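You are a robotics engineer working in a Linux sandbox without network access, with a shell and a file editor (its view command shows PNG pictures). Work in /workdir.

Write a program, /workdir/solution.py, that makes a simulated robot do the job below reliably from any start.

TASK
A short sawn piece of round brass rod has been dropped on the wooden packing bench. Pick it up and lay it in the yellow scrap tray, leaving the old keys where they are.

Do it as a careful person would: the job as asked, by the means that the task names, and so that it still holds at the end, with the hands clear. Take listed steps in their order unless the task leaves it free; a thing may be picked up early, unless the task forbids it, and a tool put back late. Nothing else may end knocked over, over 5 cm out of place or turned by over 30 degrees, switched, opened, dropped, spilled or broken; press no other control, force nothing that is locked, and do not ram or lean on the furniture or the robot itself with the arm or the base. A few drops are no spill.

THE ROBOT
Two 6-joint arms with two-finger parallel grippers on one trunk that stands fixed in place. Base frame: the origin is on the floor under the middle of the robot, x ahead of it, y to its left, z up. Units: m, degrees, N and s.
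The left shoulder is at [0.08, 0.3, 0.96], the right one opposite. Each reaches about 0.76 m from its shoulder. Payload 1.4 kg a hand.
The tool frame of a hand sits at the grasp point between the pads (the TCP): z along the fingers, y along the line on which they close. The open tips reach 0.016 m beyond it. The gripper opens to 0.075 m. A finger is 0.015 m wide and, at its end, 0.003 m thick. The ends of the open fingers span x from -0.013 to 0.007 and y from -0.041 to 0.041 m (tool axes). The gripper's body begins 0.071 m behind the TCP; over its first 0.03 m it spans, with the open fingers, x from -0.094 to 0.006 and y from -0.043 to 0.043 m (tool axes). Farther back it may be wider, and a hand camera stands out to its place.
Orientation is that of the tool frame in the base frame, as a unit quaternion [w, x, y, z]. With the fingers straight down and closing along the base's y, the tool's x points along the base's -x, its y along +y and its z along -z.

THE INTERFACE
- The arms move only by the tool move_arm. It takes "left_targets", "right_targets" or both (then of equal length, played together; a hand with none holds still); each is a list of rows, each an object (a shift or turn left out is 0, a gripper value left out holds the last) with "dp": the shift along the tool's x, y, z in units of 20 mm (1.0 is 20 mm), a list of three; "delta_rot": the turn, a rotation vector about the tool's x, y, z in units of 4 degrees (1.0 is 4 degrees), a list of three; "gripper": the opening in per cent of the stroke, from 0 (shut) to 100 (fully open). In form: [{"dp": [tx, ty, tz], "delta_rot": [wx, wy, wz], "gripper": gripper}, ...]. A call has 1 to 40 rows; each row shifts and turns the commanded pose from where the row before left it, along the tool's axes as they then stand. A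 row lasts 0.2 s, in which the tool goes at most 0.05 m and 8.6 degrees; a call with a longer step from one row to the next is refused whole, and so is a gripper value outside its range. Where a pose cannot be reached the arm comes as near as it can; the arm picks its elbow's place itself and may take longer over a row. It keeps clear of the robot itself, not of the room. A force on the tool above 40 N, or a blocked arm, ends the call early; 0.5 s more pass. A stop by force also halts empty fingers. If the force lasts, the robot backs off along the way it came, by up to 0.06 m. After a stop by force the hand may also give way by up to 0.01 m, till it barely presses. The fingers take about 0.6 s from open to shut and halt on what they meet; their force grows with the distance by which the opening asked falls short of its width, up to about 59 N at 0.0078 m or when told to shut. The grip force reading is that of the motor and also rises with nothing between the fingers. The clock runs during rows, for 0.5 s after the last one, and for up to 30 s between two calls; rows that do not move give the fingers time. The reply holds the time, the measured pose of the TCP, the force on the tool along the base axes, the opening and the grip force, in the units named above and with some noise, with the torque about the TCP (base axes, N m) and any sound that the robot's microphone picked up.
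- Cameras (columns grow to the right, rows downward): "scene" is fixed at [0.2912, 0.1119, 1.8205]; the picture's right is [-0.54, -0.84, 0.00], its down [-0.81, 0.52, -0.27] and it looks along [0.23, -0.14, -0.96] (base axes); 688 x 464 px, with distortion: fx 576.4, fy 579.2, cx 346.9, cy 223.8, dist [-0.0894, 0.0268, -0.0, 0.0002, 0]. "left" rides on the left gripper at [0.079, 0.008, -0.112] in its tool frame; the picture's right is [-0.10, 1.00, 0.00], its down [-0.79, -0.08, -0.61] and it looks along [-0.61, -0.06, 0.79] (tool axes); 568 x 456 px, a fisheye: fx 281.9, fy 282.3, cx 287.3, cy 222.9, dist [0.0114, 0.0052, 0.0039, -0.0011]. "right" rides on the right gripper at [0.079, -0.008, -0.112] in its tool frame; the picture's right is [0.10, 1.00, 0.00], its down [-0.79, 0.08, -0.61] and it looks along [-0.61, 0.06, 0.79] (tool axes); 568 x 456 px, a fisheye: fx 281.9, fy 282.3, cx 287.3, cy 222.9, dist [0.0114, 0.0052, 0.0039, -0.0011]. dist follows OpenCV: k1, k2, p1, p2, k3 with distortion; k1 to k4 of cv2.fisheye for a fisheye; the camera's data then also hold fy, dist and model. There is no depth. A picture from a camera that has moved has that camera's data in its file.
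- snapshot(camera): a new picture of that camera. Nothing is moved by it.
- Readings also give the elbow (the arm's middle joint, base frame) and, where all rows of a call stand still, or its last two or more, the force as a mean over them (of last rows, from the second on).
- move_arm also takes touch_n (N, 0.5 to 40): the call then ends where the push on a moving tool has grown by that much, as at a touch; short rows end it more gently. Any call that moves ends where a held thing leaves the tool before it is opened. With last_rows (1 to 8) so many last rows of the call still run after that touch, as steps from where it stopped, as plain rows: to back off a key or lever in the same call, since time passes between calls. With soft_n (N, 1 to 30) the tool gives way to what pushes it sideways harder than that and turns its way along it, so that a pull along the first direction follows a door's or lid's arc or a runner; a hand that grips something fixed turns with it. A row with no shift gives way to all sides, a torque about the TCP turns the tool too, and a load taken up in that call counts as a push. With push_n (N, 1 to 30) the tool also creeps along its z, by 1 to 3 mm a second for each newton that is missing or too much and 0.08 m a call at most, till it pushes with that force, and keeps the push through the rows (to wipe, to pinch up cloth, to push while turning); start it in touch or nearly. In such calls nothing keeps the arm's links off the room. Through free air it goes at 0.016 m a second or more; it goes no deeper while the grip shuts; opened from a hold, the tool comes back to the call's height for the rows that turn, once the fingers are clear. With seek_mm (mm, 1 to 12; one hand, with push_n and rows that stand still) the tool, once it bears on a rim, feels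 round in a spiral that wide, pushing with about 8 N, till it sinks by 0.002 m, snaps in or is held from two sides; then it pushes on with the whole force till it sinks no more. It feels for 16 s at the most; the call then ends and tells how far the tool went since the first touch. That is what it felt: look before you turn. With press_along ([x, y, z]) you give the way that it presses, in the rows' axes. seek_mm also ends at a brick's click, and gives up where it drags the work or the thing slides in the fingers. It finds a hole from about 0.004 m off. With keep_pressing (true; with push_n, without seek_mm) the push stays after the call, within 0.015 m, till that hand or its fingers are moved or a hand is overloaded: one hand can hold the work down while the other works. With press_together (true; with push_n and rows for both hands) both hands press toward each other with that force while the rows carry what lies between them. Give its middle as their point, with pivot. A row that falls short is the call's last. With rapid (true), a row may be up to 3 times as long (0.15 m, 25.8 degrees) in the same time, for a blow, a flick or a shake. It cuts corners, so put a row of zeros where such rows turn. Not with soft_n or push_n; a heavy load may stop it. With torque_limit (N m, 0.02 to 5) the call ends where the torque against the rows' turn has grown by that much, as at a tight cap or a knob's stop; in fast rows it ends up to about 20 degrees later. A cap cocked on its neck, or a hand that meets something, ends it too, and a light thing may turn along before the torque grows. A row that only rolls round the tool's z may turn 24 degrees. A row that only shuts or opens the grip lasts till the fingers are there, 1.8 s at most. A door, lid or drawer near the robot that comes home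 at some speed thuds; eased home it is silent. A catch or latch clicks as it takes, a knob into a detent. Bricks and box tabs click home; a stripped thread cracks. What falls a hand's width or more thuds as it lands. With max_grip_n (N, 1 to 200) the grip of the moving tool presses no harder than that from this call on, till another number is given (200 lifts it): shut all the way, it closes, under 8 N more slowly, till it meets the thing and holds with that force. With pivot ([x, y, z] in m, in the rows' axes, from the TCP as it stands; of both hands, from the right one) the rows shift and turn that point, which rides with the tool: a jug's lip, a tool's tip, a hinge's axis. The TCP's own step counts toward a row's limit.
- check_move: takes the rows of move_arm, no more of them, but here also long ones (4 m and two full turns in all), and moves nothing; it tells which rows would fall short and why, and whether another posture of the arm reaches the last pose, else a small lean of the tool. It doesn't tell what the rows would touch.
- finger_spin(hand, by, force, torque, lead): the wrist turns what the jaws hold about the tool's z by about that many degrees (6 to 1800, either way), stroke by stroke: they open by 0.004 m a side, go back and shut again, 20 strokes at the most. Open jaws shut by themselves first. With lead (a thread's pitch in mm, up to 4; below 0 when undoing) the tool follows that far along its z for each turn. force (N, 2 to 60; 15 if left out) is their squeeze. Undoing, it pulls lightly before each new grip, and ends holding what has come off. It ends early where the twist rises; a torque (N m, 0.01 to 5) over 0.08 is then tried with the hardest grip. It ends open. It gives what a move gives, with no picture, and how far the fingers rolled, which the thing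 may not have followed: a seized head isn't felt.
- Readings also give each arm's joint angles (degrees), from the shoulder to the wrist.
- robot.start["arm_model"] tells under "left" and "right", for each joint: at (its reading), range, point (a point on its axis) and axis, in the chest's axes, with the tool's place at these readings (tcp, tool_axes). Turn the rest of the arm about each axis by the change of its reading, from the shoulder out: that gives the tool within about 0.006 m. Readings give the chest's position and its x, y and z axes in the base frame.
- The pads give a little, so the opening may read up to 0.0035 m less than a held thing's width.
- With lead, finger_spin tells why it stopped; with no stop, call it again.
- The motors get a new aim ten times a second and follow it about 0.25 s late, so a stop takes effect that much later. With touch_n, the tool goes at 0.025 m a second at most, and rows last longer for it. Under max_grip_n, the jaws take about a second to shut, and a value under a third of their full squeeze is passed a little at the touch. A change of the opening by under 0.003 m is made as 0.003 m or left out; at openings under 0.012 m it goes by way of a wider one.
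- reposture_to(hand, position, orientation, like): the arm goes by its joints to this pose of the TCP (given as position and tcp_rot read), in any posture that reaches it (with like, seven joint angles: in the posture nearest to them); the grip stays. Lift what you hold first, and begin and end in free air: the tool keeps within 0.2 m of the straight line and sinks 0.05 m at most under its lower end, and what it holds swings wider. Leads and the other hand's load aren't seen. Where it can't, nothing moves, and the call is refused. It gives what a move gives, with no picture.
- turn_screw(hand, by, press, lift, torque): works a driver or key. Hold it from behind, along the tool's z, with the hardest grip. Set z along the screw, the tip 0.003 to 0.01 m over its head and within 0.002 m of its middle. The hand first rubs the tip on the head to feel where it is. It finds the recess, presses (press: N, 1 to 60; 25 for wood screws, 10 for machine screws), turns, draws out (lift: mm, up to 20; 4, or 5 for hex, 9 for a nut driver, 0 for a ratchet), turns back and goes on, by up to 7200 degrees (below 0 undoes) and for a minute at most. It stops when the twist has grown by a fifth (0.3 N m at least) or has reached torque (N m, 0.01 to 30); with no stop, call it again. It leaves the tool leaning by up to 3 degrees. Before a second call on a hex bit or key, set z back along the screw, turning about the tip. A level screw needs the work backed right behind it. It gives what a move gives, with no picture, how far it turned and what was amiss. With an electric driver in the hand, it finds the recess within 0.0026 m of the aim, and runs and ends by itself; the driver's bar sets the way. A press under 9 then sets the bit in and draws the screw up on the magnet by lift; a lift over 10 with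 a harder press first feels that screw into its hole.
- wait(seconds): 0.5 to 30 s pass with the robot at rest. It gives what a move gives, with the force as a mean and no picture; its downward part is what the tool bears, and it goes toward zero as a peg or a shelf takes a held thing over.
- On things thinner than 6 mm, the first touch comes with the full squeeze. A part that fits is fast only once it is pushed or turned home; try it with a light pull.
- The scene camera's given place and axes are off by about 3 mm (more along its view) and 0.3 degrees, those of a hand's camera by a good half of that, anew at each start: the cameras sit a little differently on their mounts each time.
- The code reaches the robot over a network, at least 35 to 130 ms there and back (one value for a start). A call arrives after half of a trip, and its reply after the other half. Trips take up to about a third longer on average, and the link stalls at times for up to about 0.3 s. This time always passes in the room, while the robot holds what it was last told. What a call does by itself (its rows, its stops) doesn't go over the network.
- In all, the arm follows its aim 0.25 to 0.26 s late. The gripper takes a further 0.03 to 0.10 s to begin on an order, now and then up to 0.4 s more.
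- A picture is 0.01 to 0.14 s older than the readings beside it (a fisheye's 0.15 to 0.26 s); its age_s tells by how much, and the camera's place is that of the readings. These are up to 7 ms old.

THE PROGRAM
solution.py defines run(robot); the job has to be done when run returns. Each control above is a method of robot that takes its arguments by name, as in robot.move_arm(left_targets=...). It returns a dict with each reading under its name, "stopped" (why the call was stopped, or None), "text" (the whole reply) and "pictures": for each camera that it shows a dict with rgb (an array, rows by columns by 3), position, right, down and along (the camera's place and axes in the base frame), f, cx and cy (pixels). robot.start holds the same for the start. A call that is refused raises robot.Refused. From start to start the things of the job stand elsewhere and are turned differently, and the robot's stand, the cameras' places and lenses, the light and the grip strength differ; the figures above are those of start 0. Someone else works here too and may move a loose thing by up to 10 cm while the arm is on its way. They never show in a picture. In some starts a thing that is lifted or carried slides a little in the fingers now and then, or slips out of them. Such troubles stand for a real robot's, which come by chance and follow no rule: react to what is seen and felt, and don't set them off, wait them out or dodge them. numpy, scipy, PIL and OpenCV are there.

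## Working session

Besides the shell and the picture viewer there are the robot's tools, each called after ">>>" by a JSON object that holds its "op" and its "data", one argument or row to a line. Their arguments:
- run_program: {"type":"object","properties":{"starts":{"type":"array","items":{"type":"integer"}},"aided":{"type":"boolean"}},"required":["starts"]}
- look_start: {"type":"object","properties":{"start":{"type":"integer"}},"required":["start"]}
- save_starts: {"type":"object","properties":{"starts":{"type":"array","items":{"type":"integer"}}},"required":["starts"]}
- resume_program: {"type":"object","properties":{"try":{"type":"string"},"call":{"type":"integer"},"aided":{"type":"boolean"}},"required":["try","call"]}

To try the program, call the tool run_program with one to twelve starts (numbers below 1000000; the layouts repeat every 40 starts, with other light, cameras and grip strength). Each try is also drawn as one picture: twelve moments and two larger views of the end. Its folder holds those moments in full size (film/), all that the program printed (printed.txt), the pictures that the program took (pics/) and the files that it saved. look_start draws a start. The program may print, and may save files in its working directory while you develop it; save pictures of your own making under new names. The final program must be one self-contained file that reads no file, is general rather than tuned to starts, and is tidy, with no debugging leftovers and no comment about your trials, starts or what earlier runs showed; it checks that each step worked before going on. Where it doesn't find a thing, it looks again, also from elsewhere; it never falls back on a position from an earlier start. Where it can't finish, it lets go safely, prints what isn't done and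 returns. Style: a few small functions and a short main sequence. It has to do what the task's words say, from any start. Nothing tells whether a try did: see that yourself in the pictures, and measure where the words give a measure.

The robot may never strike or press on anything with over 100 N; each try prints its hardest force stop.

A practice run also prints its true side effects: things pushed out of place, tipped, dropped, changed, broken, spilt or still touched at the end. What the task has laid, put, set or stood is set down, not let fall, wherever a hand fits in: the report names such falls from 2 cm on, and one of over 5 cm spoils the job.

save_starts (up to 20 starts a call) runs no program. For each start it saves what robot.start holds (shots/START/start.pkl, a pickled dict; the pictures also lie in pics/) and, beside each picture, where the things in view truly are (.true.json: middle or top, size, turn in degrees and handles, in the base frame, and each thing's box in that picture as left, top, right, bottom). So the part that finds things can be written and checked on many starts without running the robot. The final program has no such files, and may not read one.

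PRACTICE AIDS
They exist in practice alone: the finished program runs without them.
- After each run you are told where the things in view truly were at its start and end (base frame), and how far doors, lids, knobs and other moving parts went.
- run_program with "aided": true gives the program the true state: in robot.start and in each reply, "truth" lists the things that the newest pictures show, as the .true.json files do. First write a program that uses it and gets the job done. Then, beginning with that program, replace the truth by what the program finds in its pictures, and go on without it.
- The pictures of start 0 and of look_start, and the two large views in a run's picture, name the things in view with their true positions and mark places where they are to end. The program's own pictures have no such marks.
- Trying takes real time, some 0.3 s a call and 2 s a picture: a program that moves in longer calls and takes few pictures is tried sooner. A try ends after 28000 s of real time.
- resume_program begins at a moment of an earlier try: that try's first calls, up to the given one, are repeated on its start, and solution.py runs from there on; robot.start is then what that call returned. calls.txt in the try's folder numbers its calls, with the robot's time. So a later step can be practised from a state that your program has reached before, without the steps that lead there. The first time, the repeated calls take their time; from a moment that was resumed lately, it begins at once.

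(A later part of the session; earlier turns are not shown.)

```bash
cd /workdir && cat -n dev/main.py | sed -n 330,800p
```

```text
   330	    """The grip that makes picking up and laying down easiest together, or None if the rod is too far."""
   331	    goals = all_goals(hands, scene)
   332	    grips = [plan_grip(hand, tilt, offset, scene)
   333	             for hand in hands for tilt in (0, 10, 20, 30, 35, 40, 45) for offset in (0, 0.01, 0.02)]
   334	    return min((grip for grip in grips if grip.cost < 10), default=None,
   335	               key=lambda grip: grip.cost + plan_laying(grip.hand, grip.pose[4], grip.offset, goals, scene.tray)[0])
   336	
   337	
   338	def plan_drawing(hand, scene):
   339	    """The best way to lay the shut fingers over the rod, or its near end, and draw it in: cost, pose and pull."""
   340	    rod = scene.rod
   341	    swing, side, lean, offset, overlap = combinations(
   342	        np.arange(-40, 41, 5), [-1, 1], np.arange(32, 69, 3), np.arange(6) * 0.01, [0.012, 0.02, 0.03])
   343	    outward = bearing(rod.xy - hand.shoulder)
   344	    along = direction(outward + line_angle(rod.heading - outward))
   345	    tips = rod.xy - offset[:, None] * along + overlap[:, None] * direction(outward + swing)
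   346	    pose = np.column_stack([tips, BENCH + 0.013 + 0 * side, outward + swing - 90 * side, 0 * side, lean * side])
   347	    pose[:, :3] -= 0.016 * orientation(pose)[:, :, 2]
   348	    pull = level(-np.clip(length(rod.xy - hand.shoulder) - 0.56, 0.06, 0.12), outward + swing)
   349	    cost = (offset / 0.015) ** 2 + ((0.03 - overlap) / 0.008) ** 2 + (swing / 15) ** 2
   350	    for part in (0, 0.5, 1):
   351	        cost += pose_cost(hand, pose + part * pull, 0, scene.tray) / 6
   352	        cost += over(-scene.room(ends(rod) + part * pull[:, None, :2]).min(1), -0.025, 0.008)
   353	    return cost.min(), pose[cost.argmin()], pull[cost.argmin()]
   354	
   355	
   356	# ---------------------------------------------------------------- moving
   357	
   358	class Hand:
   359	    """One arm. It keeps track of its aim, the commanded pose, since rows are steps from that."""
   360	
   361	    def __init__(self, robot, name):
   362	        self.robot, self.name, self.reading = robot, name, robot.start
   363	        self.shoulder = np.array([0.06, 0.3 if name == "left" else -0.3])
   364	        self.take_aim_from_reading()
   365	        self.outward = bearing(self.pose[:2] - self.shoulder)
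   366	        self.last_grip = self.pose
   367	
   368	    def read(self, what):
   369	        return np.array(self.reading[f"{self.name}_{what}"])
   370	
   371	    def look(self, camera):
   372	        return self.robot.snapshot(camera=camera)["pictures"][camera]
   373	
   374	    def measured(self):
   375	        return self.read("position"), Rotation.from_quat(np.roll(self.read("tcp_rot"), -1)).as_matrix()
   376	
   377	    def take_aim_from_reading(self):
   378	        position, axes = self.aim = self.measured()
   379	        heading, lean, tilt = Rotation.from_matrix(axes @ FINGERS_DOWN).as_euler("ZXY", degrees=True)
   380	        self.pose = np.array([*position, heading, -tilt, lean])
   381	
   382	    def is_off_aim(self):
   383	        position, axes = self.measured()
   384	        turn = Rotation.from_matrix(self.aim[1].T @ axes).as_rotvec(degrees=True)
   385	        return length(position - self.aim[0]) > 0.021 or length(turn) > 3.5
   386	
   387	    def row_to(self, pose):
   388	        """The row that takes the aim to a pose, drawn in where the arm would come too near straight."""
   389	        out, up, _ = wrist_place(self.shoulder, pose)
   390	        excess = max(out - np.sqrt(REACH ** 2 - up ** 2), 0)
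   391	        position = (pose - level(excess, bearing(pose[:2] - self.shoulder)))[:3]
   392	        (last_position, last_axes), axes = self.aim, orientation(pose)
   393	        self.aim, self.pose = (position, axes), pose
   394	        return {"dp": (last_axes.T @ (position - last_position) / 0.02).tolist(),
   395	                "delta_rot": (Rotation.from_matrix(last_axes.T @ axes).as_rotvec(degrees=True) / 4).tolist()}
   396	
   397	    def send(self, rows):
   398	        for first in range(0, len(rows), 40):
   399	            try:
   400	                self.reading = self.robot.move_arm(**{f"{self.name}_targets": rows[first:first + 40]})
   401	                trouble = self.reading["stopped"]
   402	            except self.robot.Refused as refusal:
   403	                trouble = f"refused: {refusal}"
   404	            if trouble:
   405	                self.take_aim_from_reading()
   406	                raise Setback(f"a move of the {self.name} arm ended early ({trouble})")
   407	
   408	    def move(self, *poses, step=0.025, opening=None):
   409	        rows = []
   410	        for pose in poses:
   411	            way = abs(pose - self.pose)
   412	            count = int(max(length(way[:3]) / step, way[3:].sum() / 7)) + 1
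   413	            rows += [self.row_to(between) for between in np.linspace(self.pose, pose, count + 1)[1:]]
   414	        if opening is not None:
   415	            rows[0]["gripper"] = 100 * min(opening / STROKE, 1)
   416	        self.send(rows)
   417	
   418	    def fly(self, *poses, **manner):
   419	        """Move through free air and make sure of arriving: the robot resets an aim that it cannot follow."""
   420	        self.move(*poses, **manner)
   421	        if self.is_off_aim():
   422	            self.take_aim_from_reading()
   423	            self.move(poses[-1], step=0.012)
   424	        if self.is_off_aim():
   425	            raise Setback(f"the {self.name} hand does not get to its place")
   426	
   427	    def travel(self, pose, opening=None):
   428	        """Go to a pose by way of a height above everything on the bench."""
   429	        self.fly(at_height(self.pose, BENCH + TRAVEL))
   430	        self.fly(at_height(pose, BENCH + TRAVEL), pose, opening=opening)
   431	
   432	    def stand_out(self, distance, height, swing=0, tilt=0):
   433	        heading = self.outward + swing
   434	        pose = np.array([*self.shoulder + distance * direction(heading), BENCH + height, heading, tilt, 0])
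   435	        if not np.allclose(self.pose, pose):
   436	            self.travel(pose)
   437	
   438	    def sink(self, pose):
   439	        """Go down at a pose until the hand stops following; returns how far over the pose that is.
   440	
   441	        The aim never runs far ahead of the hand, so the soft joints press with a few newtons only.
   442	        """
   443	        self.move(pose + 0.02 * UP, step=0.01)
   444	        before = np.inf
   445	        while -0.025 < (height := self.read("position")[2] - pose[2]) < before - 0.002:
   446	            self.move(pose + (height - PRESS) * UP, step=0.007)
   447	            before = height
   448	        return height
   449	
   450	    def lift(self):
   451	        """Go up a little too far and back, which leaves the joints' friction no slack downward."""
   452	        pose = at_height(self.pose, self.read("position")[2] + CARRY)
   453	        self.fly(pose + 0.015 * UP, pose, step=0.012)
   454	
   455	    def shut(self):
   456	        """Shut gently. A leaning hand sinks meanwhile, so that its lower finger stays on the bench."""
   457	        start, opening = self.pose, min(self.read("gripper_width"), STROKE)
   458	        self.last_grip = at_height(start, self.read("position")[2])
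   459	        sink = (opening / 2 - ROD_RADIUS) * abs(self.aim[1][2, 1])
   460	        rows = [dict(self.row_to(start - part * sink * UP), gripper=100 * (1 - part) * opening / STROKE)
   461	                for part in np.arange(1, 8) / 8]
   462	        self.send(rows + [{"gripper": 0}, {}])
   463	
   464	    def let_go(self):
   465	        """Stop pressing down, then open."""
   466	        self.move(at_height(self.pose, self.read("position")[2] - 0.006), step=0.008)
   467	        self.move(self.pose, self.pose, opening=self.read("gripper_width") + 0.017)
   468	        if self.holds_something():
   469	            raise Setback(f"the {self.name} hand did not open")
   470	
   471	    def holds_something(self):
   472	        return self.read("gripper_width") > 0.002 and self.read("gripper_force") > 12
   473	
   474	    def check_hold(self):
   475	        if not 0.007 < self.read("gripper_width") < 0.018:
   476	            raise Setback(f"the rod is not in the {self.name} hand")
   477	
   478	
   479	# ---------------------------------------------------------------- steps
   480	
   481	def has_moved(before, after):
   482	    return length(after.xy - before.xy) > 0.012 or abs(line_angle(after.heading - before.heading)) > 12
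   483	
   484	
   485	def sideways_error(hand, rod):
   486	    """How far to the side of its place the hand's camera sees the rod; None if it is not there.
   487	
   488	    Only the bearing is used: the camera's tilt is too uncertain to judge distance by.
   489	    """
   490	    picture = hand.look(hand.name)
   491	    eye = np.array(picture["position"][:2])
   492	    distance, ahead = length(rod.xy - eye), bearing(rod.xy - eye)
   493	    aside = (GRID - eye) @ direction(ahead + 90) * distance / length(GRID - eye)
   494	    in_line = (abs(aside) < 0.035) & (abs((GRID - eye) @ direction(ahead) / distance - 1.25) < 0.7)
   495	    seen = find_bar(yellowness(picture, ROD_RADIUS, rod.xy), in_line, 0.055, rod.heading + np.arange(-20, 21, 5))
   496	    if seen:
   497	        return level(distance * np.sin(np.radians(bearing(seen.xy - eye) - ahead)), ahead + 90)
   498	
   499	
   500	def line_up(hand, pose, opening, scene, retries):
   501	    """Hover over a pose, make sure that nothing has moved meanwhile, and return the sideways correction.
   502	
   503	    On a retry the rod has been seen twice in this place, so it need not show from under the hand.
   504	    """
   505	    hand.travel(pose + 0.05 * UP, opening=opening)
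   506	    error = sideways_error(hand, scene.rod)
   507	    print("   sideways", error, find_bar.score, pose)
   508	    picture = hand.look("scene")
   509	    if has_moved(scene.tray, find_tray(picture, scene.tray) or scene.tray):
   510	        raise Setback("the tray has moved")
   511	    if not retries and (error is None or has_moved(scene.rod, find_on_bench(picture, scene.tray) or scene.rod)):
   512	        raise Setback("the rod is no longer where it was")
   513	    return 0 if error is None else error
   514	
   515	
   516	def draw_nearer(hands, scene, retries):
   517	    """The fingertip is narrow and sits a little off its reading, so each retry aims and leans differently."""
   518	    (cost, pose, pull), hand = min(((plan_drawing(hand, scene), hand) for hand in hands), key=lambda plan: plan[0][0])
   519	    print("   draw", hand.name, cost, pose, pull, retries)
   520	    if cost == np.inf:
   521	        raise Impasse("the rod is out of reach")
   522	    pose = pose + level((0, 0.011, -0.011)[retries % 3], pose[3])
   523	    pose[5] += np.sign(pose[5]) * (0, -5, 4)[retries // 3 % 3]
   524	    line_up(hand, pose, 0, scene, retries)
   525	    hand.sink(pose)
   526	    hand.move(hand.pose + pull, step=0.008)
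   527	
   528	
   529	def pick_up(grip, scene, retries):
   530	    """Grip and lift the rod; returns how much higher than planned the bench was felt."""
   531	    hand = grip.hand
   532	    pose = grip.pose + grip.opening / 2 * abs(np.sin(np.radians(grip.pose[5]))) * UP
   533	    pose = pose + line_up(hand, pose, grip.opening, scene, retries)
   534	    hand.move(pose + 0.045 * UP)
   535	    hand.sink(pose)
   536	    hand.shut()
   537	    hand.check_hold()
   538	    felt = hand.read("position")[2] - grip.pose[2]
   539	    hand.lift()
   540	    hand.check_hold()
   541	    return felt
   542	
   543	
   544	def carry(hands, grip, scene, felt):
   545	    """Bring the rod over its goal, following the tray if that has moved; returns the pose to lay it down in."""
   546	    hand = grip.hand
   547	    for _ in range(2):
   548	        cost, pose = plan_laying(hand, grip.pose[4], grip.offset, all_goals(hands, scene), scene.tray)
   549	        print("   lay", cost, pose, "felt", felt, "rod", pose[:2] + grip.offset * direction(pose[3]), scene.tray)
   550	        if cost == np.inf:
   551	            break
   552	        hand.fly(pose + (felt + CARRY) * UP, step=0.02)
   553	        hand.check_hold()
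   554	        tray = find_tray(hand.look("scene"), scene.tray) or scene.tray
   555	        print("   tray", tray, find_tray.score)
   556	        if not has_moved(scene.tray, tray):
   557	            return pose + felt * UP
   558	        scene = scene._replace(tray=tray)
   559	    raise Setback("there is no place within reach to lay the rod")
   560	
   561	
   562	def lay_down(hand, pose):
   563	    """Let go only once the rod rests. Where it comes to rest high, as on the rim, try a little beside."""
   564	    for shift in (0, -0.02, 0.02, 0):
   565	        place = pose + level(shift, pose[3])
   566	        hand.fly(at_height(hand.pose, pose[2] + CARRY), place + CARRY * UP, step=0.012)
   567	        height = hand.sink(place)
   568	        print("   height", height)
   569	        if height < 0.02:
   570	            break
   571	    hand.let_go()
   572	    hand.lift()
   573	
   574	
   575	def clear_hands(hands):
   576	    """Put back whatever a hand still holds, and draw both hands out of the view."""
   577	    for hand in hands:
   578	        if hand.holds_something():
   579	            lay_down(hand, hand.last_grip)
   580	        hand.stand_out(0.26, TRAVEL)
   581	
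   582	
   583	def views(hands):
   584	    """Pictures of the bench: from above, then, as long as more are needed, with each hand out over it."""
   585	    yield hands[0].look("scene")
   586	    for hand in hands:
   587	        for swing in (-35, 0, 35):
   588	            hand.stand_out(0.42, 0.15, swing, tilt=20)
   589	            yield hand.look("scene")
   590	            yield hand.look(hand.name)
   591	        clear_hands(hands)
   592	
   593	
   594	def survey(hands, last):
   595	    """Find the tray and the rod. The last round's scene helps where the tray is now partly hidden."""
   596	    clear_hands(hands)
   597	    tray = None
   598	    for picture in views(hands):
   599	        tray = tray or find_tray(picture) or last and find_tray(picture, last.tray)
   600	        rod = tray and find_rod(picture, tray)
   601	        print("   survey", rod, tray)
   602	        if rod:
   603	            clear_hands(hands)
   604	            return Scene(rod, tray, bare_room(picture, rod))
   605	    raise Impasse(f"the {'rod' if tray else 'tray'} is nowhere to be seen")
   606	
   607	
   608	def lies_in_tray(scene):
   609	    return beyond_outline(scene.tray, ends(scene.rod)).max() < 0.004
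   610	
   611	
   612	def bring_on(hands, scene, retries):
   613	    """Take the rod one stage toward the tray."""
   614	    grip = choose_grip(hands, scene)
   615	    if grip is None:
   616	        draw_nearer(hands, scene, retries)
   617	    else:
   618	        print("   grip", grip.hand.name, round(grip.cost, 1), *grip[2:])
   619	        felt = pick_up(grip, scene, retries)
   620	        lay_down(grip.hand, carry(hands, grip, scene, felt))
   621	
   622	
   623	def run(robot):
   624	    hands = [Hand(robot, "left"), Hand(robot, "right")]
   625	    scene, retries = None, 0
   626	    for rounds_left in range(ROUNDS, -1, -1):
   627	        try:
   628	            last, scene = scene, survey(hands, scene)
   629	            if lies_in_tray(scene):
   630	                print("Done: the rod lies in the yellow tray.")
   631	                return
   632	            retries = retries + 1 if last and not has_moved(last.rod, scene.rod) else 0
   633	            if rounds_left:
   634	                bring_on(hands, scene, retries)
   635	        except Setback as setback:
   636	            print(f"Setback: {setback}.")
   637	        except Impasse as impasse:
   638	            print(f"Giving up: {impasse}.")
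   639	            break
   640	    print("Not done: the rod has not been seen lying in the yellow tray.")
```

```bash
cd /workdir && cat dev/spy.py; echo ------; cat dev/e7.py; echo ------; cat dev/mc.py; echo -----; cat dev/ed.py; ls runs dev
```

```text
import pickle, sys
np.set_printoptions(precision=4, suppress=True, linewidth=200)
_real_print = print
_lines = []
def print(*a):
    text = ' '.join(str(x) for x in a)
    _lines.append(text)
    if not text.startswith(' '): _real_print(text)
class Spy:
    def __init__(s, robot):
        s.robot, s.start, s.Refused, s.log, s.last = robot, robot.start, robot.Refused, [], robot.start
    def tr(s, r):
        o = ''
        for t in r.get('truth') or []:
            if t['name'] == 'plug follower': o += ' ROD %s y%s t%s' % (t['centre'], t['yaw'], t['tilt'])
            if t['name'] == 'brass scrap tray' and 'centre' in t and (t['centre'], t['yaw']) != getattr(s, 'tray', None): s.tray = (t['centre'], t['yaw']); o += ' TRAY %s y%s' % (t['centre'][:2], t['yaw'])
        return o
    def move_arm(s, **k):
        r = s.last = s.robot.move_arm(**k)
        f = sys._getframe(1); hand = f.f_locals['self']; h = hand.name
        g = f.f_back
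        while g.f_code.co_name in ('move', 'fly'): g = g.f_back
        who = g.f_code.co_name + '.%.1f' % length(Rotation.from_matrix(hand.aim[1].T @ Rotation.from_quat(np.roll(r[h + '_tcp_rot'], -1)).as_matrix()).as_rotvec(degrees=True))
        for key in r:
            if 'out of reach' in key: print('SHORT', who, r[key])
        e = np.round((np.array(r[h + '_position']) - hand.aim[0]) * 1e3)
        print(' %5.1f %s %-16s %s e%s F%s w%.4f g%.0f %s%s' % (r['t'], h[0], who, r[h + '_position'], e, np.round(r[h + '_wrist_force']), r[h + '_gripper_width'], r[h + '_gripper_force'], r['stopped'] or '', s.tr(r)))
        return r
    def snapshot(s, camera):
        r = s.robot.snapshot(camera=camera)
        f = sys._getframe(2)
        s.log.append((f.f_code.co_name, camera, r, s.last)); print('      snap', len(s.log) - 1, camera, s.tr(r))
        return r
    def __getattr__(s, n): return getattr(s.robot, n)
_resync = Hand.take_aim_from_reading
def _logged(self):
    if sys._getframe(1).f_code.co_name == 'fly': print('RESYNC', self.name, self.reading['t'])
    _resync(self)
Hand.take_aim_from_reading = _logged
_run = run
def run(robot):
    s = Spy(robot)
    try: _run(s)
    finally:
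        pickle.dump(s.log, open('log.pkl', 'wb'))
        open('log.txt', 'w').write('\n'.join(_lines) + '\n')
------


def truth_of(r, name):
    return [t for t in r['truth'] if t['name'] == name and 'centre' in t]
def line_up(hand, pose, opening, scene, retries):
    hand.travel(pose + 0.05 * UP, opening=opening)
    return 0
def run(robot):
    hands = [Hand(robot, "left"), Hand(robot, "right")]
    rng = np.random.default_rng(int(robot.start['left_position'][0] * 1e4))
    rod = tray = None
    for k in range(14):
        try:
            clear_hands(hands)
            r = robot.snapshot(camera='scene')
            T, R = truth_of(r, 'brass scrap tray'), truth_of(r, 'plug follower')
            if T: tray = Thing(np.array(T[0]['centre'][:2]), T[0]['yaw'])
            if R: rod = Thing(np.array(R[0]['centre'][:2]), R[0]['yaw'])
            print('STATE', k, R and (R[0]['centre'][2], R[0]['foot_top_z']), 'beyond', np.round(beyond_outline(tray, np.vstack([ends(rod), rod.xy])) * 1e3), 'rel', round(line_angle(rod.heading - tray.heading)), 'tray', tray.xy, tray.heading)
            scene = Scene(rod, tray, lambda xy: np.where(xy[..., 0] > 0.43, 1.0, 0))
            grips = [plan_grip(hand, tilt, offset, scene) for hand in hands for tilt in (0, 10, 20, 30, 35, 40, 45) for offset in (0, 0.01, 0.02, 0.03)]
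            grip = min(grips, key=lambda g: g.cost)
            print('   grip', grip[2:], grip.cost)
            if grip.cost == np.inf:
                print('no grip'); break
            hand = grip.hand
            pick_up(grip, scene, 0)
            while True:
                xy = tray.xy + rng.uniform(-0.13, 0.13, 2)
                if -0.03 < beyond_outline(tray, xy) < 0.03 and length(xy - hand.shoulder) < 0.63 and xy[0] > 0.5: break
            heading = bearing(xy - hand.shoulder) + rng.uniform(-35, 35)
            hand.move(np.array([*xy - grip.offset * direction(heading), BENCH + 0.016 + CARRY, heading, max(grip.pose[4], 35), 0]))
            hand.move(hand.pose, hand.pose, hand.pose, opening=0.04)
            print('   dropped at', xy, beyond_outline(tray, xy))
        except Setback as s:
            print('Setback', s)
------
import pickle,json,time,sys
from multiprocessing import Pool
from main import *
np.set_printoptions(precision=3,suppress=True,linewidth=200)
H=[type('H',(),dict(shoulder=np.array([.06,s]),name=n)) for s,n in((.3,'L'),(-.3,'R'))]
def chain(rod,tray,room):
    out=''
    for k in range(5):
        sc=Scene(rod,tray,room); g=choose_grip(H,sc)
        if g is None:
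            (c,q,pull),h=min(((plan_drawing(h,sc),h) for h in H),key=lambda x:x[0][0]); tip=q[:3]+.016*orientation(q)[:,2]
            if c==np.inf: return False,out+' | NO DRAW r=%.3f'%min(length(rod.xy-h.shoulder) for h in H)
            out+=' | DRAW %s %.1f b%d d%.3f tip %s'%(h.name,c,q[5],np.hypot(*wrist_place(h.shoulder,q)[:2]),np.round((tip[:2]-rod.xy)@direction(bearing(rod.xy-h.shoulder)+np.array([0,90])).T*1e3)); rod=Thing(rod.xy+.7*pull[:2],rod.heading)
            gap=beyond_outline(tray,rod.xy+np.outer([-.04,0,.04],direction(rod.heading))).min()
            if gap<0: out+=' HITS TRAY %.0f'%(gap*1e3)
            continue
        c,q=plan_laying(g.hand,g.pose[4],g.offset,all_goals(H,sc),tray)
        if c==np.inf: return False,out+' | NO LAY'
        xy=q[:2]+g.offset*direction(q[3]); ins=beyond_outline(tray,xy)<0
        out+=' | %s %.1f a%d b%d g%d s%d w%d > %s %.1f b%d'%(g.hand.name,g.cost,g.pose[4],g.pose[5],line_angle(g.pose[3]-rod.heading),g.offset*1e3,g.opening*1e3,'T' if ins else np.round(xy,2),c,q[5])
        if ins: return True,out
        rod=Thing(xy,q[3])
    return False,out+' LOOP'
def job(i):
    p=pickle.load(open(f'shots/{i}/start.pkl','rb'))['pictures']['scene']
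    tray=find_tray(p); rod=find_on_bench(p,tray); room=bare_room(p,rod); rng=np.random.default_rng(i); res=[]
    res.append((i,-1,*chain(rod,tray,room),rod,tray))
    while len(res)<1+int(sys.argv[1]):
        r=Thing(rod.xy+rng.uniform(.04,.1)*direction(rng.uniform(0,360)),rod.heading)
        gap=beyond_outline(tray,r.xy+np.outer(np.linspace(-.04,.04,5),direction(r.heading))).min()
        if gap>.02: res.append((i,gap,*chain(r,tray,room),r,tray))
    return res
if __name__=='__main__':
    R=sum(Pool().map(job,range(40)),[])
    for i,gap,ok,out,r,t in R:
        if gap<0 or not ok or 'HITS' in out or (gap<0 and 'DRAW' in out): print(i,'gap%.0f'%(gap*1e3),r.xy,r.heading,out)
    print(sum(x[2] for x in R),len(R),'draws',sum('DRAW' in x[3] for x in R))
-----
class Ed:
    def __init__(s,f='dev/main.py'): s.f=f; s.s=open(f).read()
    def rep(s,a,b,n=1):
        assert s.s.count(a)==n,(s.s.count(a),a)
        s.s=s.s.replace(a,b)
    def between(s,a,b,new):
        i=s.s.index(a); j=s.s.index(b,i) if b else len(s.s)
        s.s=s.s[:i]+new+s.s[j:]
    def save(s): open(s.f,'w').write(s.s)
dev:
base.py
cam.py
e5.py
e6.py
e7.py
ed.py
exp.py
exp2.py
ik.py
intray.pkl
kin.py
main.py
main_v10.py
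main_v11.py
mc.py
mc_old.py
reg.py
see.py
spy.py
t1.py
t10.py
t11.py
t12.py
t13.py
t14.py
t15.py
t16.py
t17.py
t18.py
t19.py
t2.py
t3.py
t4.py
t5.py
t6.py
t7.py
t8.py
t9.py
tab.py
v1.py
v2.py
v3.py
v4.py
v5.py
v6.py

runs:
003_start0
004_start0
005_start11
006_start5
007_start5
007_start6
008_start1
008_start5
009_start10
009_start14
009_start2
009_start9
010_start13
010_start17
010_start27
010_start29
010_start39
010_start9
011_start0
011_start14
011_start15
011_start18
011_start21
011_start26
011_start28
011_start3
011_start31
011_start36
011_start37
011_start5
012_start45
012_start5
012_start85
013_start21
013_start22
013_start24
013_start4
013_start5
014_start5
015_start5
019_start1001
019_start1004
019_start1006
019_start1007
019_start1008
019_start1012
019_start1016
019_start1019
019_start1020
019_start1022
019_start1023
019_start1075
020_start1012
020_start1020
020_start1022
020_start1034
```

```bash
cd /workdir && for s in 1012 1020 1022 1034; do echo "== $s"; grep -E "STATE|grip|Setback|dropped" runs/020_start$s/log.txt | cut -c1-200 | head -50; done
```

```text
== 1012
STATE 0 (0.886, [0.88, 0.893]) beyond [77. 69. 73.] rel 84 tray [0.521 0.054] -104.0
   grip (array([  0.6278,   0.1809,   0.8971, -21.979 ,  35.    ,   0.    ]), 0, 0.07) 0.006269488546087798
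   dropped at [0.526  0.1356] 0.005419222642810001
STATE 1 (0.886, [0.88, 0.893]) beyond [20. 16. 16.] rel -90 tray [0.521 0.052] -103.0
   grip (array([ 0.5026,  0.1494,  0.898 ,  6.3346, 20.    ,  4.    ]), 0, 0.07) 1.4580429107481012
   dropped at [ 0.5239 -0.0144] -0.010976112029595073
STATE 2 (0.886, [0.88, 0.893]) beyond [24. 25. 20.] rel -84 tray [ 0.486 -0.092] -135.0
   grip (array([  0.5192,   0.0042,   0.8979, -17.511 ,  30.    ,  -4.    ]), 0, 0.07) 1.886244138939072
   dropped at [ 0.5415 -0.0957] -0.01315034191083974
STATE 3 (0.886, [0.88, 0.893]) beyond [18.  7.  8.] rel 88 tray [ 0.487 -0.149] -125.0
   grip (array([  0.5071,  -0.0593,   0.898 , -32.0205,  10.    ,   8.    ]), 0, 0.07) 3.1853124247556868
   dropped at [ 0.5436 -0.1195] -0.018420306871314393
STATE 4 (0.886, [0.88, 0.893]) beyond [31. 39. 35.] rel -84 tray [ 0.581 -0.21 ] -82.0
   grip (array([  0.5358,  -0.11  ,   0.8987,  16.8215,  30.    , -12.    ]), 0.01, 0.07) 5.302648262838681
   dropped at [ 0.5553 -0.2188] -0.028308641510497914
STATE 5 (0.886, [0.88, 0.893]) beyond [34. 58. 46.] rel -72 tray [ 0.582 -0.313] -80.0
   grip (array([  0.5294,  -0.1952,   0.8968, -17.9544,  40.    ,   0.    ]), 0, 0.07) 5.283849452048688
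   dropped at [ 0.5516 -0.2629] -0.020365067810921088
STATE 6 (0.89, [0.883, 0.897]) beyond [ -6. -25. -20.] rel 8 tray [ 0.581 -0.313] -80.0
   grip (array([  0.54  ,  -0.2831,   0.8979, -73.809 ,  30.    ,   4.    ]), 0, 0.07) 1.259640617692679
   dropped at [ 0.6633 -0.3452] 0.02046799392200766
STATE 7 (0.891, [0.884, 0.898]) beyond [ -5. -12. -11.] rel 1 tray [ 0.637 -0.286] 23.0
   grip (array([ 0.6174, -0.3394,  0.8981, 21.1591, 35.    ,  8.    ]), 0, 0.07) 2.097233316881182
   dropped at [ 0.5762 -0.2344] 0.016220404559915795
STATE 8 (0.889, [0.883, 0.896]) beyond [ -6. -31. -24.] rel 11 tray [ 0.595 -0.184] 3.0
   grip (array([ 0.563 , -0.219 ,  0.898 , 14.2973, 20.    , -4.    ]), 0, 0.07) 1.1693268878348904
   dropped at [ 0.5481 -0.1184] 0.012912579881343485
STATE 9 (0.889, [0.883, 0.896]) beyond [ -8. -18. -18.] rel 0 tray [ 0.539 -0.065] 38.0
   grip (array([ 0.5352, -0.1149,  0.8979, 41.4514, 30.    ,  4.    ]), 0, 0.07) 0.8135538032901403
   dropped at [ 0.5932 -0.1246] 0.025345518365682614
STATE 10 (0.889, [0.883, 0.896]) beyond [ -8. -11. -12.] rel -2 tray [ 0.578 -0.069] 39.0
   grip (array([ 0.5762, -0.123 ,  0.8981, 39.0559, 35.    ,  8.    ]), 0, 0.07) 1.7952361557900938
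   dropped at [ 0.6281 -0.13  ] 0.02395580440284916
STATE 11 (0.889, [0.883, 0.896]) beyond [ -9. -12. -12.] rel 0 tray [ 0.633 -0.096] -7.0
   grip (array([ 0.5951, -0.1333,  0.8984, -8.1651, 30.    ,  8.    ]), 0, 0.07) 2.0114639460624586
   dropped at [ 0.5773 -0.0917] -0.019150143907251997
STATE 12 (0.889, [0.883, 0.896]) beyond [-11. -14. -22.] rel -11 tray [ 0.602 -0.048] 0.0
   grip (array([ 0.5688, -0.0816,  0.8977, -2.0426, 35.    , -4.    ]), 0, 0.07) 1.0875671436567798
   dropped at [ 0.5126 -0.1256] 0.02255258329845431
STATE 13 (0.889, [0.883, 0.896]) beyond [-11. -14. -13.] rel 1 tray [ 0.538 -0.076] 2.0
   grip (array([ 0.5104, -0.1174,  0.8984,  1.6928, 20.    ,  8.    ]), 0, 0.07) 1.595174180879677
   dropped at [0.5927 0.0006] 0.019687844757716698
== 1020
STATE 0 (0.886, [0.88, 0.893]) beyond [74. 52. 46.] rel -9 tray [0.521 0.011] -119.0
   grip (array([ 0.4858,  0.1538,  0.8975, 61.3233, 10.    , -4.    ]), 0, 0.07) 0.2998930345570922
   dropped at [0.5033 0.0849] -0.00363049283378597
STATE 1 (0.886, [0.88, 0.893]) beyond [22. 66. 29.] rel -67 tray [0.521 0.011] -120.0
   grip (array([  0.4849,   0.1239,   0.8974, -12.4204,  20.    ,   0.    ]), 0, 0.07) 0.1647280362254961
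   dropped at [ 0.5714 -0.0591] 0.023710460290247044
STATE 2 (0.889, [0.883, 0.896]) beyond [-47.  -7. -36.] rel 17 tray [0.521 0.011] -120.0
   grip (array([  0.5216,  -0.0069,   0.8977, -69.9837,  35.    ,  -4.    ]), 0.01, 0.07) 3.2892972814686634
   dropped at [0.5469 0.0987] 0.013908819396539832
STATE 3 (0.886, [0.88, 0.893]) beyond [36. 16. 26.] rel 76 tray [ 0.54  -0.004] -99.0
   grip (array([  0.5642,   0.093 ,   0.8981, -11.9745,  35.    ,  -8.    ]), 0, 0.07) 2.269918713221426
   dropped at [0.5698 0.0752] 0.007908298399466912
STATE 4 (0.886, [0.88, 0.893]) beyond [12.  9. 10.] rel 88 tray [0.506 0.035] -134.0
   grip (array([  0.5744,   0.0905,   0.8984, -47.6356,  30.    ,   8.    ]), 0, 0.07) 2.4450693184340198
   dropped at [0.5405 0.1246] 0.013473051570541308
STATE 5 (0.886, [0.88, 0.893]) beyond [12. 21. 16.] rel -83 tray [0.476 0.067] -132.0
   grip (array([  0.5429,   0.1302,   0.898 , -34.5941,  20.    ,   4.    ]), 0, 0.07) 0.7817317497415462
   dropped at [0.5074 0.1498] 0.007530267820286499
STATE 6 (0.886, [0.88, 0.893]) beyond [12. 32. 22.] rel -75 tray [0.464 0.078] -116.0
   grip (array([  0.5105,   0.161 ,   0.898 , -11.9876,  20.    ,  -4.    ]), 0, 0.07) 0.8475273993088965
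   dropped at [0.5076 0.1669] 0.024061321322533996
STATE 7 (0.886, [0.88, 0.893]) beyond [30. 60. 45.] rel -68 tray [0.464 0.078] -116.0
   grip (array([ 0.5149,  0.1842,  0.898 ,  0.9933, 10.    , -8.    ]), 0, 0.03) 5.886019346003804
   dropped at [0.5239 0.1305] -0.0015388280325019932
STATE 8 (0.886, [0.88, 0.893]) beyond [-9. 31. -3.] rel -82 tray [0.464 0.078] -116.0
   grip (array([  0.5222,   0.1244,   0.8988, -20.4638,  20.    , -12.    ]), 0.01, 0.07) 4.9659178730801194
   dropped at [0.5522 0.1283] 0.008851269256286098
STATE 9 (0.886, [0.88, 0.893]) beyond [-3. 56. 26.] rel -43 tray [0.464 0.078] -116.0
   grip (array([ 0.554 ,  0.1415,  0.8974, 22.6721, 30.    ,  0.    ]), 0, 0.07) 0.004473352932838606
   dropped at [ 0.5087 -0.0062] 0.02206533295128734
STATE 10 (0.886, [0.88, 0.893]) beyond [-19.  61.  21.] rel 87 tray [0.464 0.078] -116.0
   grip (array([  0.5059,   0.0061,   0.8974, -38.4549,  30.    ,   0.    ]), 0, 0.07) 4.236332188259878
   dropped at [ 0.503  -0.0009] 0.014658320761192244
STATE 11 (0.886, [0.88, 0.893]) beyond [-24.  55.  16.] rel 83 tray [0.464 0.078] -116.0
   grip (array([  0.5014,   0.0091,   0.8979, -43.423 ,  30.    ,  -4.    ]), 0, 0.07) 4.606188052776642
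   dropped at [0.5214 0.0829] -0.005554385245766874
STATE 12 (0.886, [0.88, 0.893]) beyond [-23.  26.  -8.] rel 58 tray [0.464 0.078] -116.0
   grip (array([  0.514 ,   0.1012,   0.8971, -85.051 ,  35.    ,   0.    ]), 0.01, 0.07) 3.458384161361489
   dropped at [0.5175 0.1287] -0.005994160448636904
STATE 13 (0.886, [0.88, 0.893]) beyond [ 3. 20. -5.] rel 78 tray [0.464 0.078] -116.0
   grip (array([  0.5217,   0.1258,   0.8988, -35.5426,  20.    , -12.    ]), 0, 0.07) 4.327785559451726
   dropped at [0.5005 0.0652] -0.01657858540506693
== 1022
STATE 0 (0.886, [0.88, 0.893]) beyond [79. 24. 46.] rel 33 tray [ 0.567 -0.063] 78.0
   grip (array([  0.4924,   0.0798,   0.8974, -67.2996,  20.    ,   0.    ]), 0, 0.07) 0.00462632746315459
   dropped at [0.6016 0.0269] 0.020083006888163335
STATE 1 (0.886, [0.88, 0.893]) beyond [33. 25. 29.] rel 84 tray [ 0.567 -0.063] 78.0
   grip (array([  0.5702,   0.041 ,   0.8981, -11.5209,  35.    ,  -8.    ]), 0, 0.07) 3.04910620665145
   dropped at [ 0.5217 -0.0182] -0.001363574712713471
STATE 2 (0.886, [0.88, 0.893]) beyond [7. 7. 7.] rel -90 tray [ 0.491 -0.09 ] 58.0
   grip (array([  0.5173,  -0.0073,   0.8988, -32.9499,  20.    ,  12.    ]), 0, 0.07) 3.751944102598528
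   dropped at [ 0.5825 -0.03  ] 0.024392057804248274
STATE 3 (0.886, [0.88, 0.893]) beyond [27. 57. 42.] rel -68 tray [ 0.586 -0.127] 95.0
   grip (array([  0.5406,  -0.0255,   0.8985,  19.7327,  35.    , -12.    ]), 0.02, 0.07) 7.476299365987251
   dropped at [ 0.6255 -0.1138] -0.014513900940239528
STATE 4 (0.886, [0.88, 0.893]) beyond [15. 14. 14.] rel 89 tray [ 0.615 -0.202] 82.0
   grip (array([ 0.6217, -0.1112,  0.8981, -6.9277, 35.    ,  8.    ]), 0, 0.07) 1.3966207162509354
   dropped at [ 0.6096 -0.2983] 0.021139780877443767
STATE 5 (0.886, [0.88, 0.893]) beyond [33. 60. 46.] rel -70 tray [ 0.602 -0.379] 85.0
   grip (array([  0.5912,  -0.2524,   0.8968, -30.4388,  40.    ,   0.    ]), 0, 0.07) 5.850605095119902
   dropped at [ 0.6125 -0.3296] -0.024868683460002525
STATE 6 (0.891, [0.884, 0.897]) beyond [-24.  -9. -23.] rel -75 tray [ 0.602 -0.378] 86.0
   grip (array([ 0.6048, -0.3264,  0.8977,  2.2048, 35.    ,  4.    ]), 0, 0.07) 1.566920897589854
   dropped at [ 0.6497 -0.2853] 0.020835056203438812
STATE 7 (0.89, [0.883, 0.897]) beyond [-11.  -8. -11.] rel -90 tray [ 0.632 -0.35 ] 87.0
   grip (array([ 0.6333, -0.2872,  0.8981, -3.622 , 35.    , -8.    ]), 0, 0.07) 2.32661506720522
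   dropped at [ 0.6788 -0.2589] 0.018466250756868807
STATE 8 (0.89, [0.883, 0.896]) beyond [-13. -10. -12.] rel -88 tray [ 0.642 -0.323] 98.0
   grip (array([ 0.6298, -0.2631,  0.8981,  8.9588, 35.    , -8.    ]), 0, 0.07) 1.8681541430490256
   dropped at [ 0.5819 -0.3264] 0.005018055744458093
STATE 9 (0.891, [0.884, 0.897]) beyond [-11. -10. -10.] rel -89 tray [ 0.604 -0.38 ] 115.0
   grip (array([ 0.5768, -0.3237,  0.8984, 27.7974, 20.    , -8.    ]), 0, 0.07) 2.3189370751751004
   dropped at [ 0.6331 -0.4294] -0.017973114860679665
STATE 10 (0.89, [0.884, 0.897]) beyond [-10. -10. -10.] rel -90 tray [ 0.621 -0.483] 89.0
   grip (array([ 0.6164, -0.4195,  0.8981, -1.7966, 35.    , -8.    ]), 0, 0.07) 2.546224493299992
   dropped at [ 0.5818 -0.5381] -0.01679733630553272
STATE 11 (0.891, [0.885, 0.898]) beyond [-10. -10. -10.] rel -90 tray [ 0.533 -0.581] 57.0
   grip (array([  0.5631,  -0.5254,   0.8984, -34.0875,  30.    ,  -8.    ]), 0, 0.07) 2.3635157492050074
   dropped at [ 0.5551 -0.5354] -0.02474909202743189
STATE 12 (0.891, [0.885, 0.898]) beyond [-12.  -9. -11.] rel -88 tray [ 0.524 -0.586] 67.0
   grip (array([  0.5446,  -0.5272,   0.8984, -19.8637,  30.    ,  -8.    ]), 0, 0.07) 2.2939009278825946
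   dropped at [ 0.6224 -0.5162] 0.027723076266367774
STATE 13 (0.897, [0.89, 0.904]) beyond [-11. -11. -11.] rel -90 tray [ 0.547 -0.551] 52.0
   grip (array([  0.581 ,  -0.4984,   0.8981, -35.8995,  35.    ,  -8.    ]), 0, 0.07) 2.3760397050496262
   dropped at [ 0.5496 -0.4888] -0.018746845421146907
== 1034
STATE 0 (0.886, [0.88, 0.893]) beyond [117. 141. 129.] rel -17 tray [0.587 0.035] 145.0
   grip (array([  0.5671,   0.2763,   0.8974, -53.2481,  30.    ,   0.    ]), 0, 0.07) 0.002492547360268429
Setback a move of the left arm ended early (stopped in row 5 (left hand): the held thing left the tool; the commanded pose is now the measured one)
STATE 1 (0.886, [0.88, 0.893]) beyond [115. 139. 127.] rel -18 tray [0.587 0.035] 145.0
   grip (array([  0.5621,   0.2772,   0.8974, -53.1673,  30.    ,   0.    ]), 0, 0.07) 4.477604438994069e-05
Setback the rod is not in the left hand
STATE 2 (0.886, [0.88, 0.893]) beyond [136. 161. 148.] rel -18 tray [0.587 0.035] 145.0
   grip (array([  0.6306,   0.2544,   0.8968, -45.1497,  40.    ,   0.    ]), 0, 0.07) 0.15441351405212705
Setback a move of the left arm ended early (stopped in row 10 (left hand): the held thing left the tool; the commanded pose is now the measured one)
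STATE 3 (0.886, [0.88, 0.893]) beyond [148. 218. 183.] rel -62 tray [0.587 0.035] 145.0
   grip (array([ 0.6658,  0.258 ,  0.8978, 41.8202, 40.    , -8.    ]), 0, 0.07) 6.485681422676034
Setback a move of the left arm ended early (stopped in row 6 (left hand): the held thing left the tool; the commanded pose is now the measured one)
STATE 4 (0.886, [0.88, 0.893]) beyond [144. 222. 183.] rel 77 tray [0.587 0.035] 145.0
   grip (array([ 0.6655,  0.2606,  0.8973, 21.7375, 40.    , -4.    ]), 0, 0.07) 1.1286477590131616
Setback a move of the left arm ended early (stopped in row 9 (left hand): the held thing left the tool; the commanded pose is now the measured one)
STATE 5 (0.886, [0.88, 0.893]) beyond [50. 20. 12.] rel 12 tray [0.586 0.029] 148.0
   grip (array([  0.5358,   0.1361,   0.8974, -24.0653,  20.    ,   0.    ]), 0.01, 0.07) 1.0501681069124698
   dropped at [ 0.5397 -0.0083] 0.001166456552251366
STATE 6 (0.886, [0.88, 0.893]) beyond [50. 21. 35.] rel 21 tray [0.586 0.029] 148.0
   grip (array([ 0.4993, -0.0316,  0.8974, 20.609 , 20.    ,  0.    ]), 0.01, 0.07) 2.4171957995172693
   dropped at [0.5042 0.081 ] 0.02190878285451521
STATE 7 (0.006, [0.0, 0.013]) beyond [194. 115. 155.] rel -10 tray [0.586 0.029] 148.0
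   grip (array([  0.33  ,   0.053 ,   0.896 , -42.4527,   0.    ,   0.    ]), 0, 0.07) 7.111439065440708
Setback the rod is not in the left hand
STATE 8 (0.006, [0.0, 0.013]) beyond [194. 115. 155.] rel -10 tray [0.586 0.029] 148.0
   grip (array([  0.33  ,   0.053 ,   0.896 , -42.4527,   0.    ,   0.    ]), 0, 0.07) 7.111439065440708
Setback the rod is not in the left hand
STATE 9 (0.006, [0.0, 0.013]) beyond [194. 115. 155.] rel -10 tray [0.586 0.029] 148.0
   grip (array([  0.33  ,   0.053 ,   0.896 , -42.4527,   0.    ,   0.    ]), 0, 0.07) 7.111439065440708
Setback the rod is not in the left hand
STATE 10 (0.006, [0.0, 0.013]) beyond [194. 115. 155.] rel -10 tray [0.586 0.029] 148.0
   grip (array([  0.33  ,   0.053 ,   0.896 , -42.4527,   0.    ,   0.    ]), 0, 0.07) 7.111439065440708
Setback the rod is not in the left hand
STATE 11 (0.006, [0.0, 0.013]) beyond [194. 115. 155.] rel -10 tray [0.586 0.029] 148.0
   grip (array([  0.33  ,   0.053 ,   0.896 , -42.4527,   0.    ,   0.    ]), 0, 0.07) 7.111439065440708
Setback the rod is not in the left hand
STATE 12 (0.006, [0.0, 0.013]) beyond [194. 115. 155.] rel -10 tray [0.586 0.029] 148.0
   grip (array([  0.33  ,   0.053 ,   0.896 , -42.4527,   0.    ,   0.    ]), 0, 0.07) 7.111439065440708
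Setback the rod is not in the left hand
STATE 13 (0.006, [0.0, 0.013]) beyond [194. 115. 155.] rel -10 tray [0.586 0.029] 148.0
   grip (array([  0.33  ,   0.053 ,   0.896 , -42.4527,   0.    ,   0.    ]), 0, 0.07) 7.111439065440708
Setback the rod is not in the left hand
```

```bash
cd /workdir && cat /tmp/new.txt | cut -c1-220
```

```text
0 gap-1000 [0.73  0.084] 135  | DRAW L 1.0 b56 d0.505 tip [30. -3.] | L 0.7 a40 b0 g7 s10 w70 > T 2.0 b15
1 gap-1000 [0.517 0.154] 30  | R 2.3 a40 b8 g0 s10 w70 > T 4.7 b-15
2 gap-1000 [0.592 0.301] 35  | L 0.6 a20 b-8 g0 s0 w70 > T 1.6 b30
3 gap-1000 [0.598 0.003] 125  | R 6.6 a40 b8 g44 s0 w70 > T 1.4 b15
4 gap-1000 [0.516 0.226] 125  | L 0.0 a30 b0 g0 s0 w70 > T 0.0 b0
5 gap-1000 [0.806 0.092] 155  | DRAW L 10.0 b68 d0.506 tip [-10.   3.] | L 9.7 a45 b20 g-4 s20 w70 > [ 0.55 -0.02] 15.4 b0 | R 0.0 a35 b0 g0 s0 w70 > T 6.9 b-30
6 gap-1000 [0.534 0.036] 135  | R 2.1 a40 b4 g30 s0 w70 > T 0.2 b0
7 gap-1000 [0.696 0.158] 155  | L 3.4 a45 b0 g2 s20 w70 > T 5.4 b0
8 gap-1000 [0.626 0.108] 10  | L 3.3 a35 b0 g-38 s0 w70 > T 2.4 b30
9 gap-1000 [0.674 0.088] 70  | DRAW L 0.1 b-47 d0.491 tip [30. -3.] | L 3.7 a40 b-4 g-43 s0 w70 > T 3.6 b-15
10 gap-1000 [0.594 0.174] 10  | L 0.0 a30 b0 g1 s0 w70 > [0.51 0.02] 6.2 b-15 | R 0.0 a30 b0 g0 s0 w70 > T 0.0 b0
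11 gap-1000 [0.527 0.109] 145  | L 0.0 a20 b0 g-2 s0 w70 > [0.49 0.  ] 5.3 b-15 | R 0.0 a30 b0 g0 s0 w70 > T 0.0 b0
12 gap-1000 [0.64  0.183] 160  | L 0.0 a35 b0 g-1 s0 w70 > T 0.2 b15
13 gap-1000 [0.745 0.159] 10  | DRAW L 0.9 b56 d0.500 tip [30. -3.] | L 0.2 a40 b0 g-5 s0 w70 > [ 0.53 -0.  ] 9.7 b0 | R 0.1 a40 b0 g0 s0 w70 > T 0.8 b15
14 gap-1000 [0.614 0.212] 25  | L 0.0 a35 b0 g1 s0 w70 > T 8.6 b45
15 gap-1000 [0.647 0.22 ] 120  | L 1.2 a35 b8 g12 s0 w70 > T 9.2 b45
16 gap-1000 [0.492 0.072] 170  | R 0.2 a35 b4 g5 s0 w70 > T 0.2 b15
17 gap-1000 [0.693 0.185] 100  | L 6.6 a45 b4 g44 s0 w70 > T 1.7 b0
18 gap-1000 [0.656 0.113] 20  | L 2.8 a35 b-16 g-2 s10 w70 > T 9.4 b45
19 gap-1000 [0.522 0.084] 90  | R 0.9 a40 b-4 g-10 s10 w70 > T 2.7 b-15
20 gap-1000 [0.487 0.157] 55  | L 0.2 a10 b-4 g6 s0 w70 > T 0.8 b15
21 gap-1000 [0.466 0.6  ] 85  | L 0.0 a20 b0 g1 s0 w70 > T 0.0 b0
22 gap-1000 [0.498 0.076] 110  | R 2.0 a35 b-8 g-14 s10 w70 > T 0.1 b0
23 gap-1000 [0.641 0.294] 100  | L 2.8 a35 b12 g19 s0 w70 > T 2.5 b30
24 gap-1000 [0.579 0.244] 120  | L 0.0 a35 b0 g-1 s0 w70 > T 7.9 b-30
25 gap-1000 [0.636 0.133] 160  | L 0.4 a35 b0 g-1 s10 w70 > T 7.0 b30
26 gap-1000 [0.518 0.264] 25  | L 0.0 a20 b0 g0 s0 w70 > [0.49 0.  ] 6.9 b-15 | R 0.1 a40 b0 g0 s0 w70 > T 0.1 b0
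27 gap-1000 [ 0.67  -0.012] 45  | DRAW L 0.4 b-53 d0.500 tip [30.  0.] | R 2.4 a40 b0 g-18 s0 w70 > T 0.2 b0
28 gap-1000 [0.674 0.22 ] 145  | L 0.6 a40 b0 g7 s10 w70 > T 1.1 b15
29 gap-1000 [0.697 0.047] 35  | DRAW L 0.4 b53 d0.500 tip [30.  0.] | R 5.0 a45 b0 g0 s20 w70 > T 3.2 b0
30 gap-1000 [0.694 0.133] 20  | L 4.6 a40 b-20 g0 s10 w70 > T 5.2 b-30
31 gap-1000 [0.647 0.078] 75  | L 7.3 a45 b4 g44 s0 w70 > [ 0.55 -0.  ] 9.8 b0 | R 0.0 a35 b0 g0 s0 w70 > T 0.3 b-15
32 gap-1000 [0.51 0.18] 130  | L 0.0 a35 b0 g0 s0 w70 > T 0.3 b-15
33 gap-1000 [0.682 0.19 ] 5  | L 0.8 a40 b-4 g-5 s10 w70 > T 5.3 b-30
34 gap-1000 [0.572 0.273] 125  | L 0.0 a35 b0 g2 s0 w70 > T 0.0 b0
35 gap-1000 [0.546 0.112] 165  | R 4.4 a40 b12 g20 s10 w70 > T 2.6 b15
36 gap-1000 [0.602 0.135] 50  | L 1.4 a30 b-12 g-6 s0 w70 > T 9.1 b45
37 gap-1000 [0.631 0.107] 55  | L 2.9 a40 b-8 g-28 s0 w70 > [ 0.53 -0.04] 15.4 b-15 | R 1.8 a35 b0 g0 s20 w70 > T 7.6 b30
38 gap-1000 [0.636 0.034] 35  | R 3.8 a45 b0 g-4 s10 w70 > T 1.8 b0
39 gap-1000 [0.661 0.056] 50  | L 8.4 a45 b-8 g-42 s0 w70 > [0.51 0.03] 8.0 b0 | R 0.0 a30 b0 g0 s0 w70 > T 0.0 b0
40 40 draws 6
```

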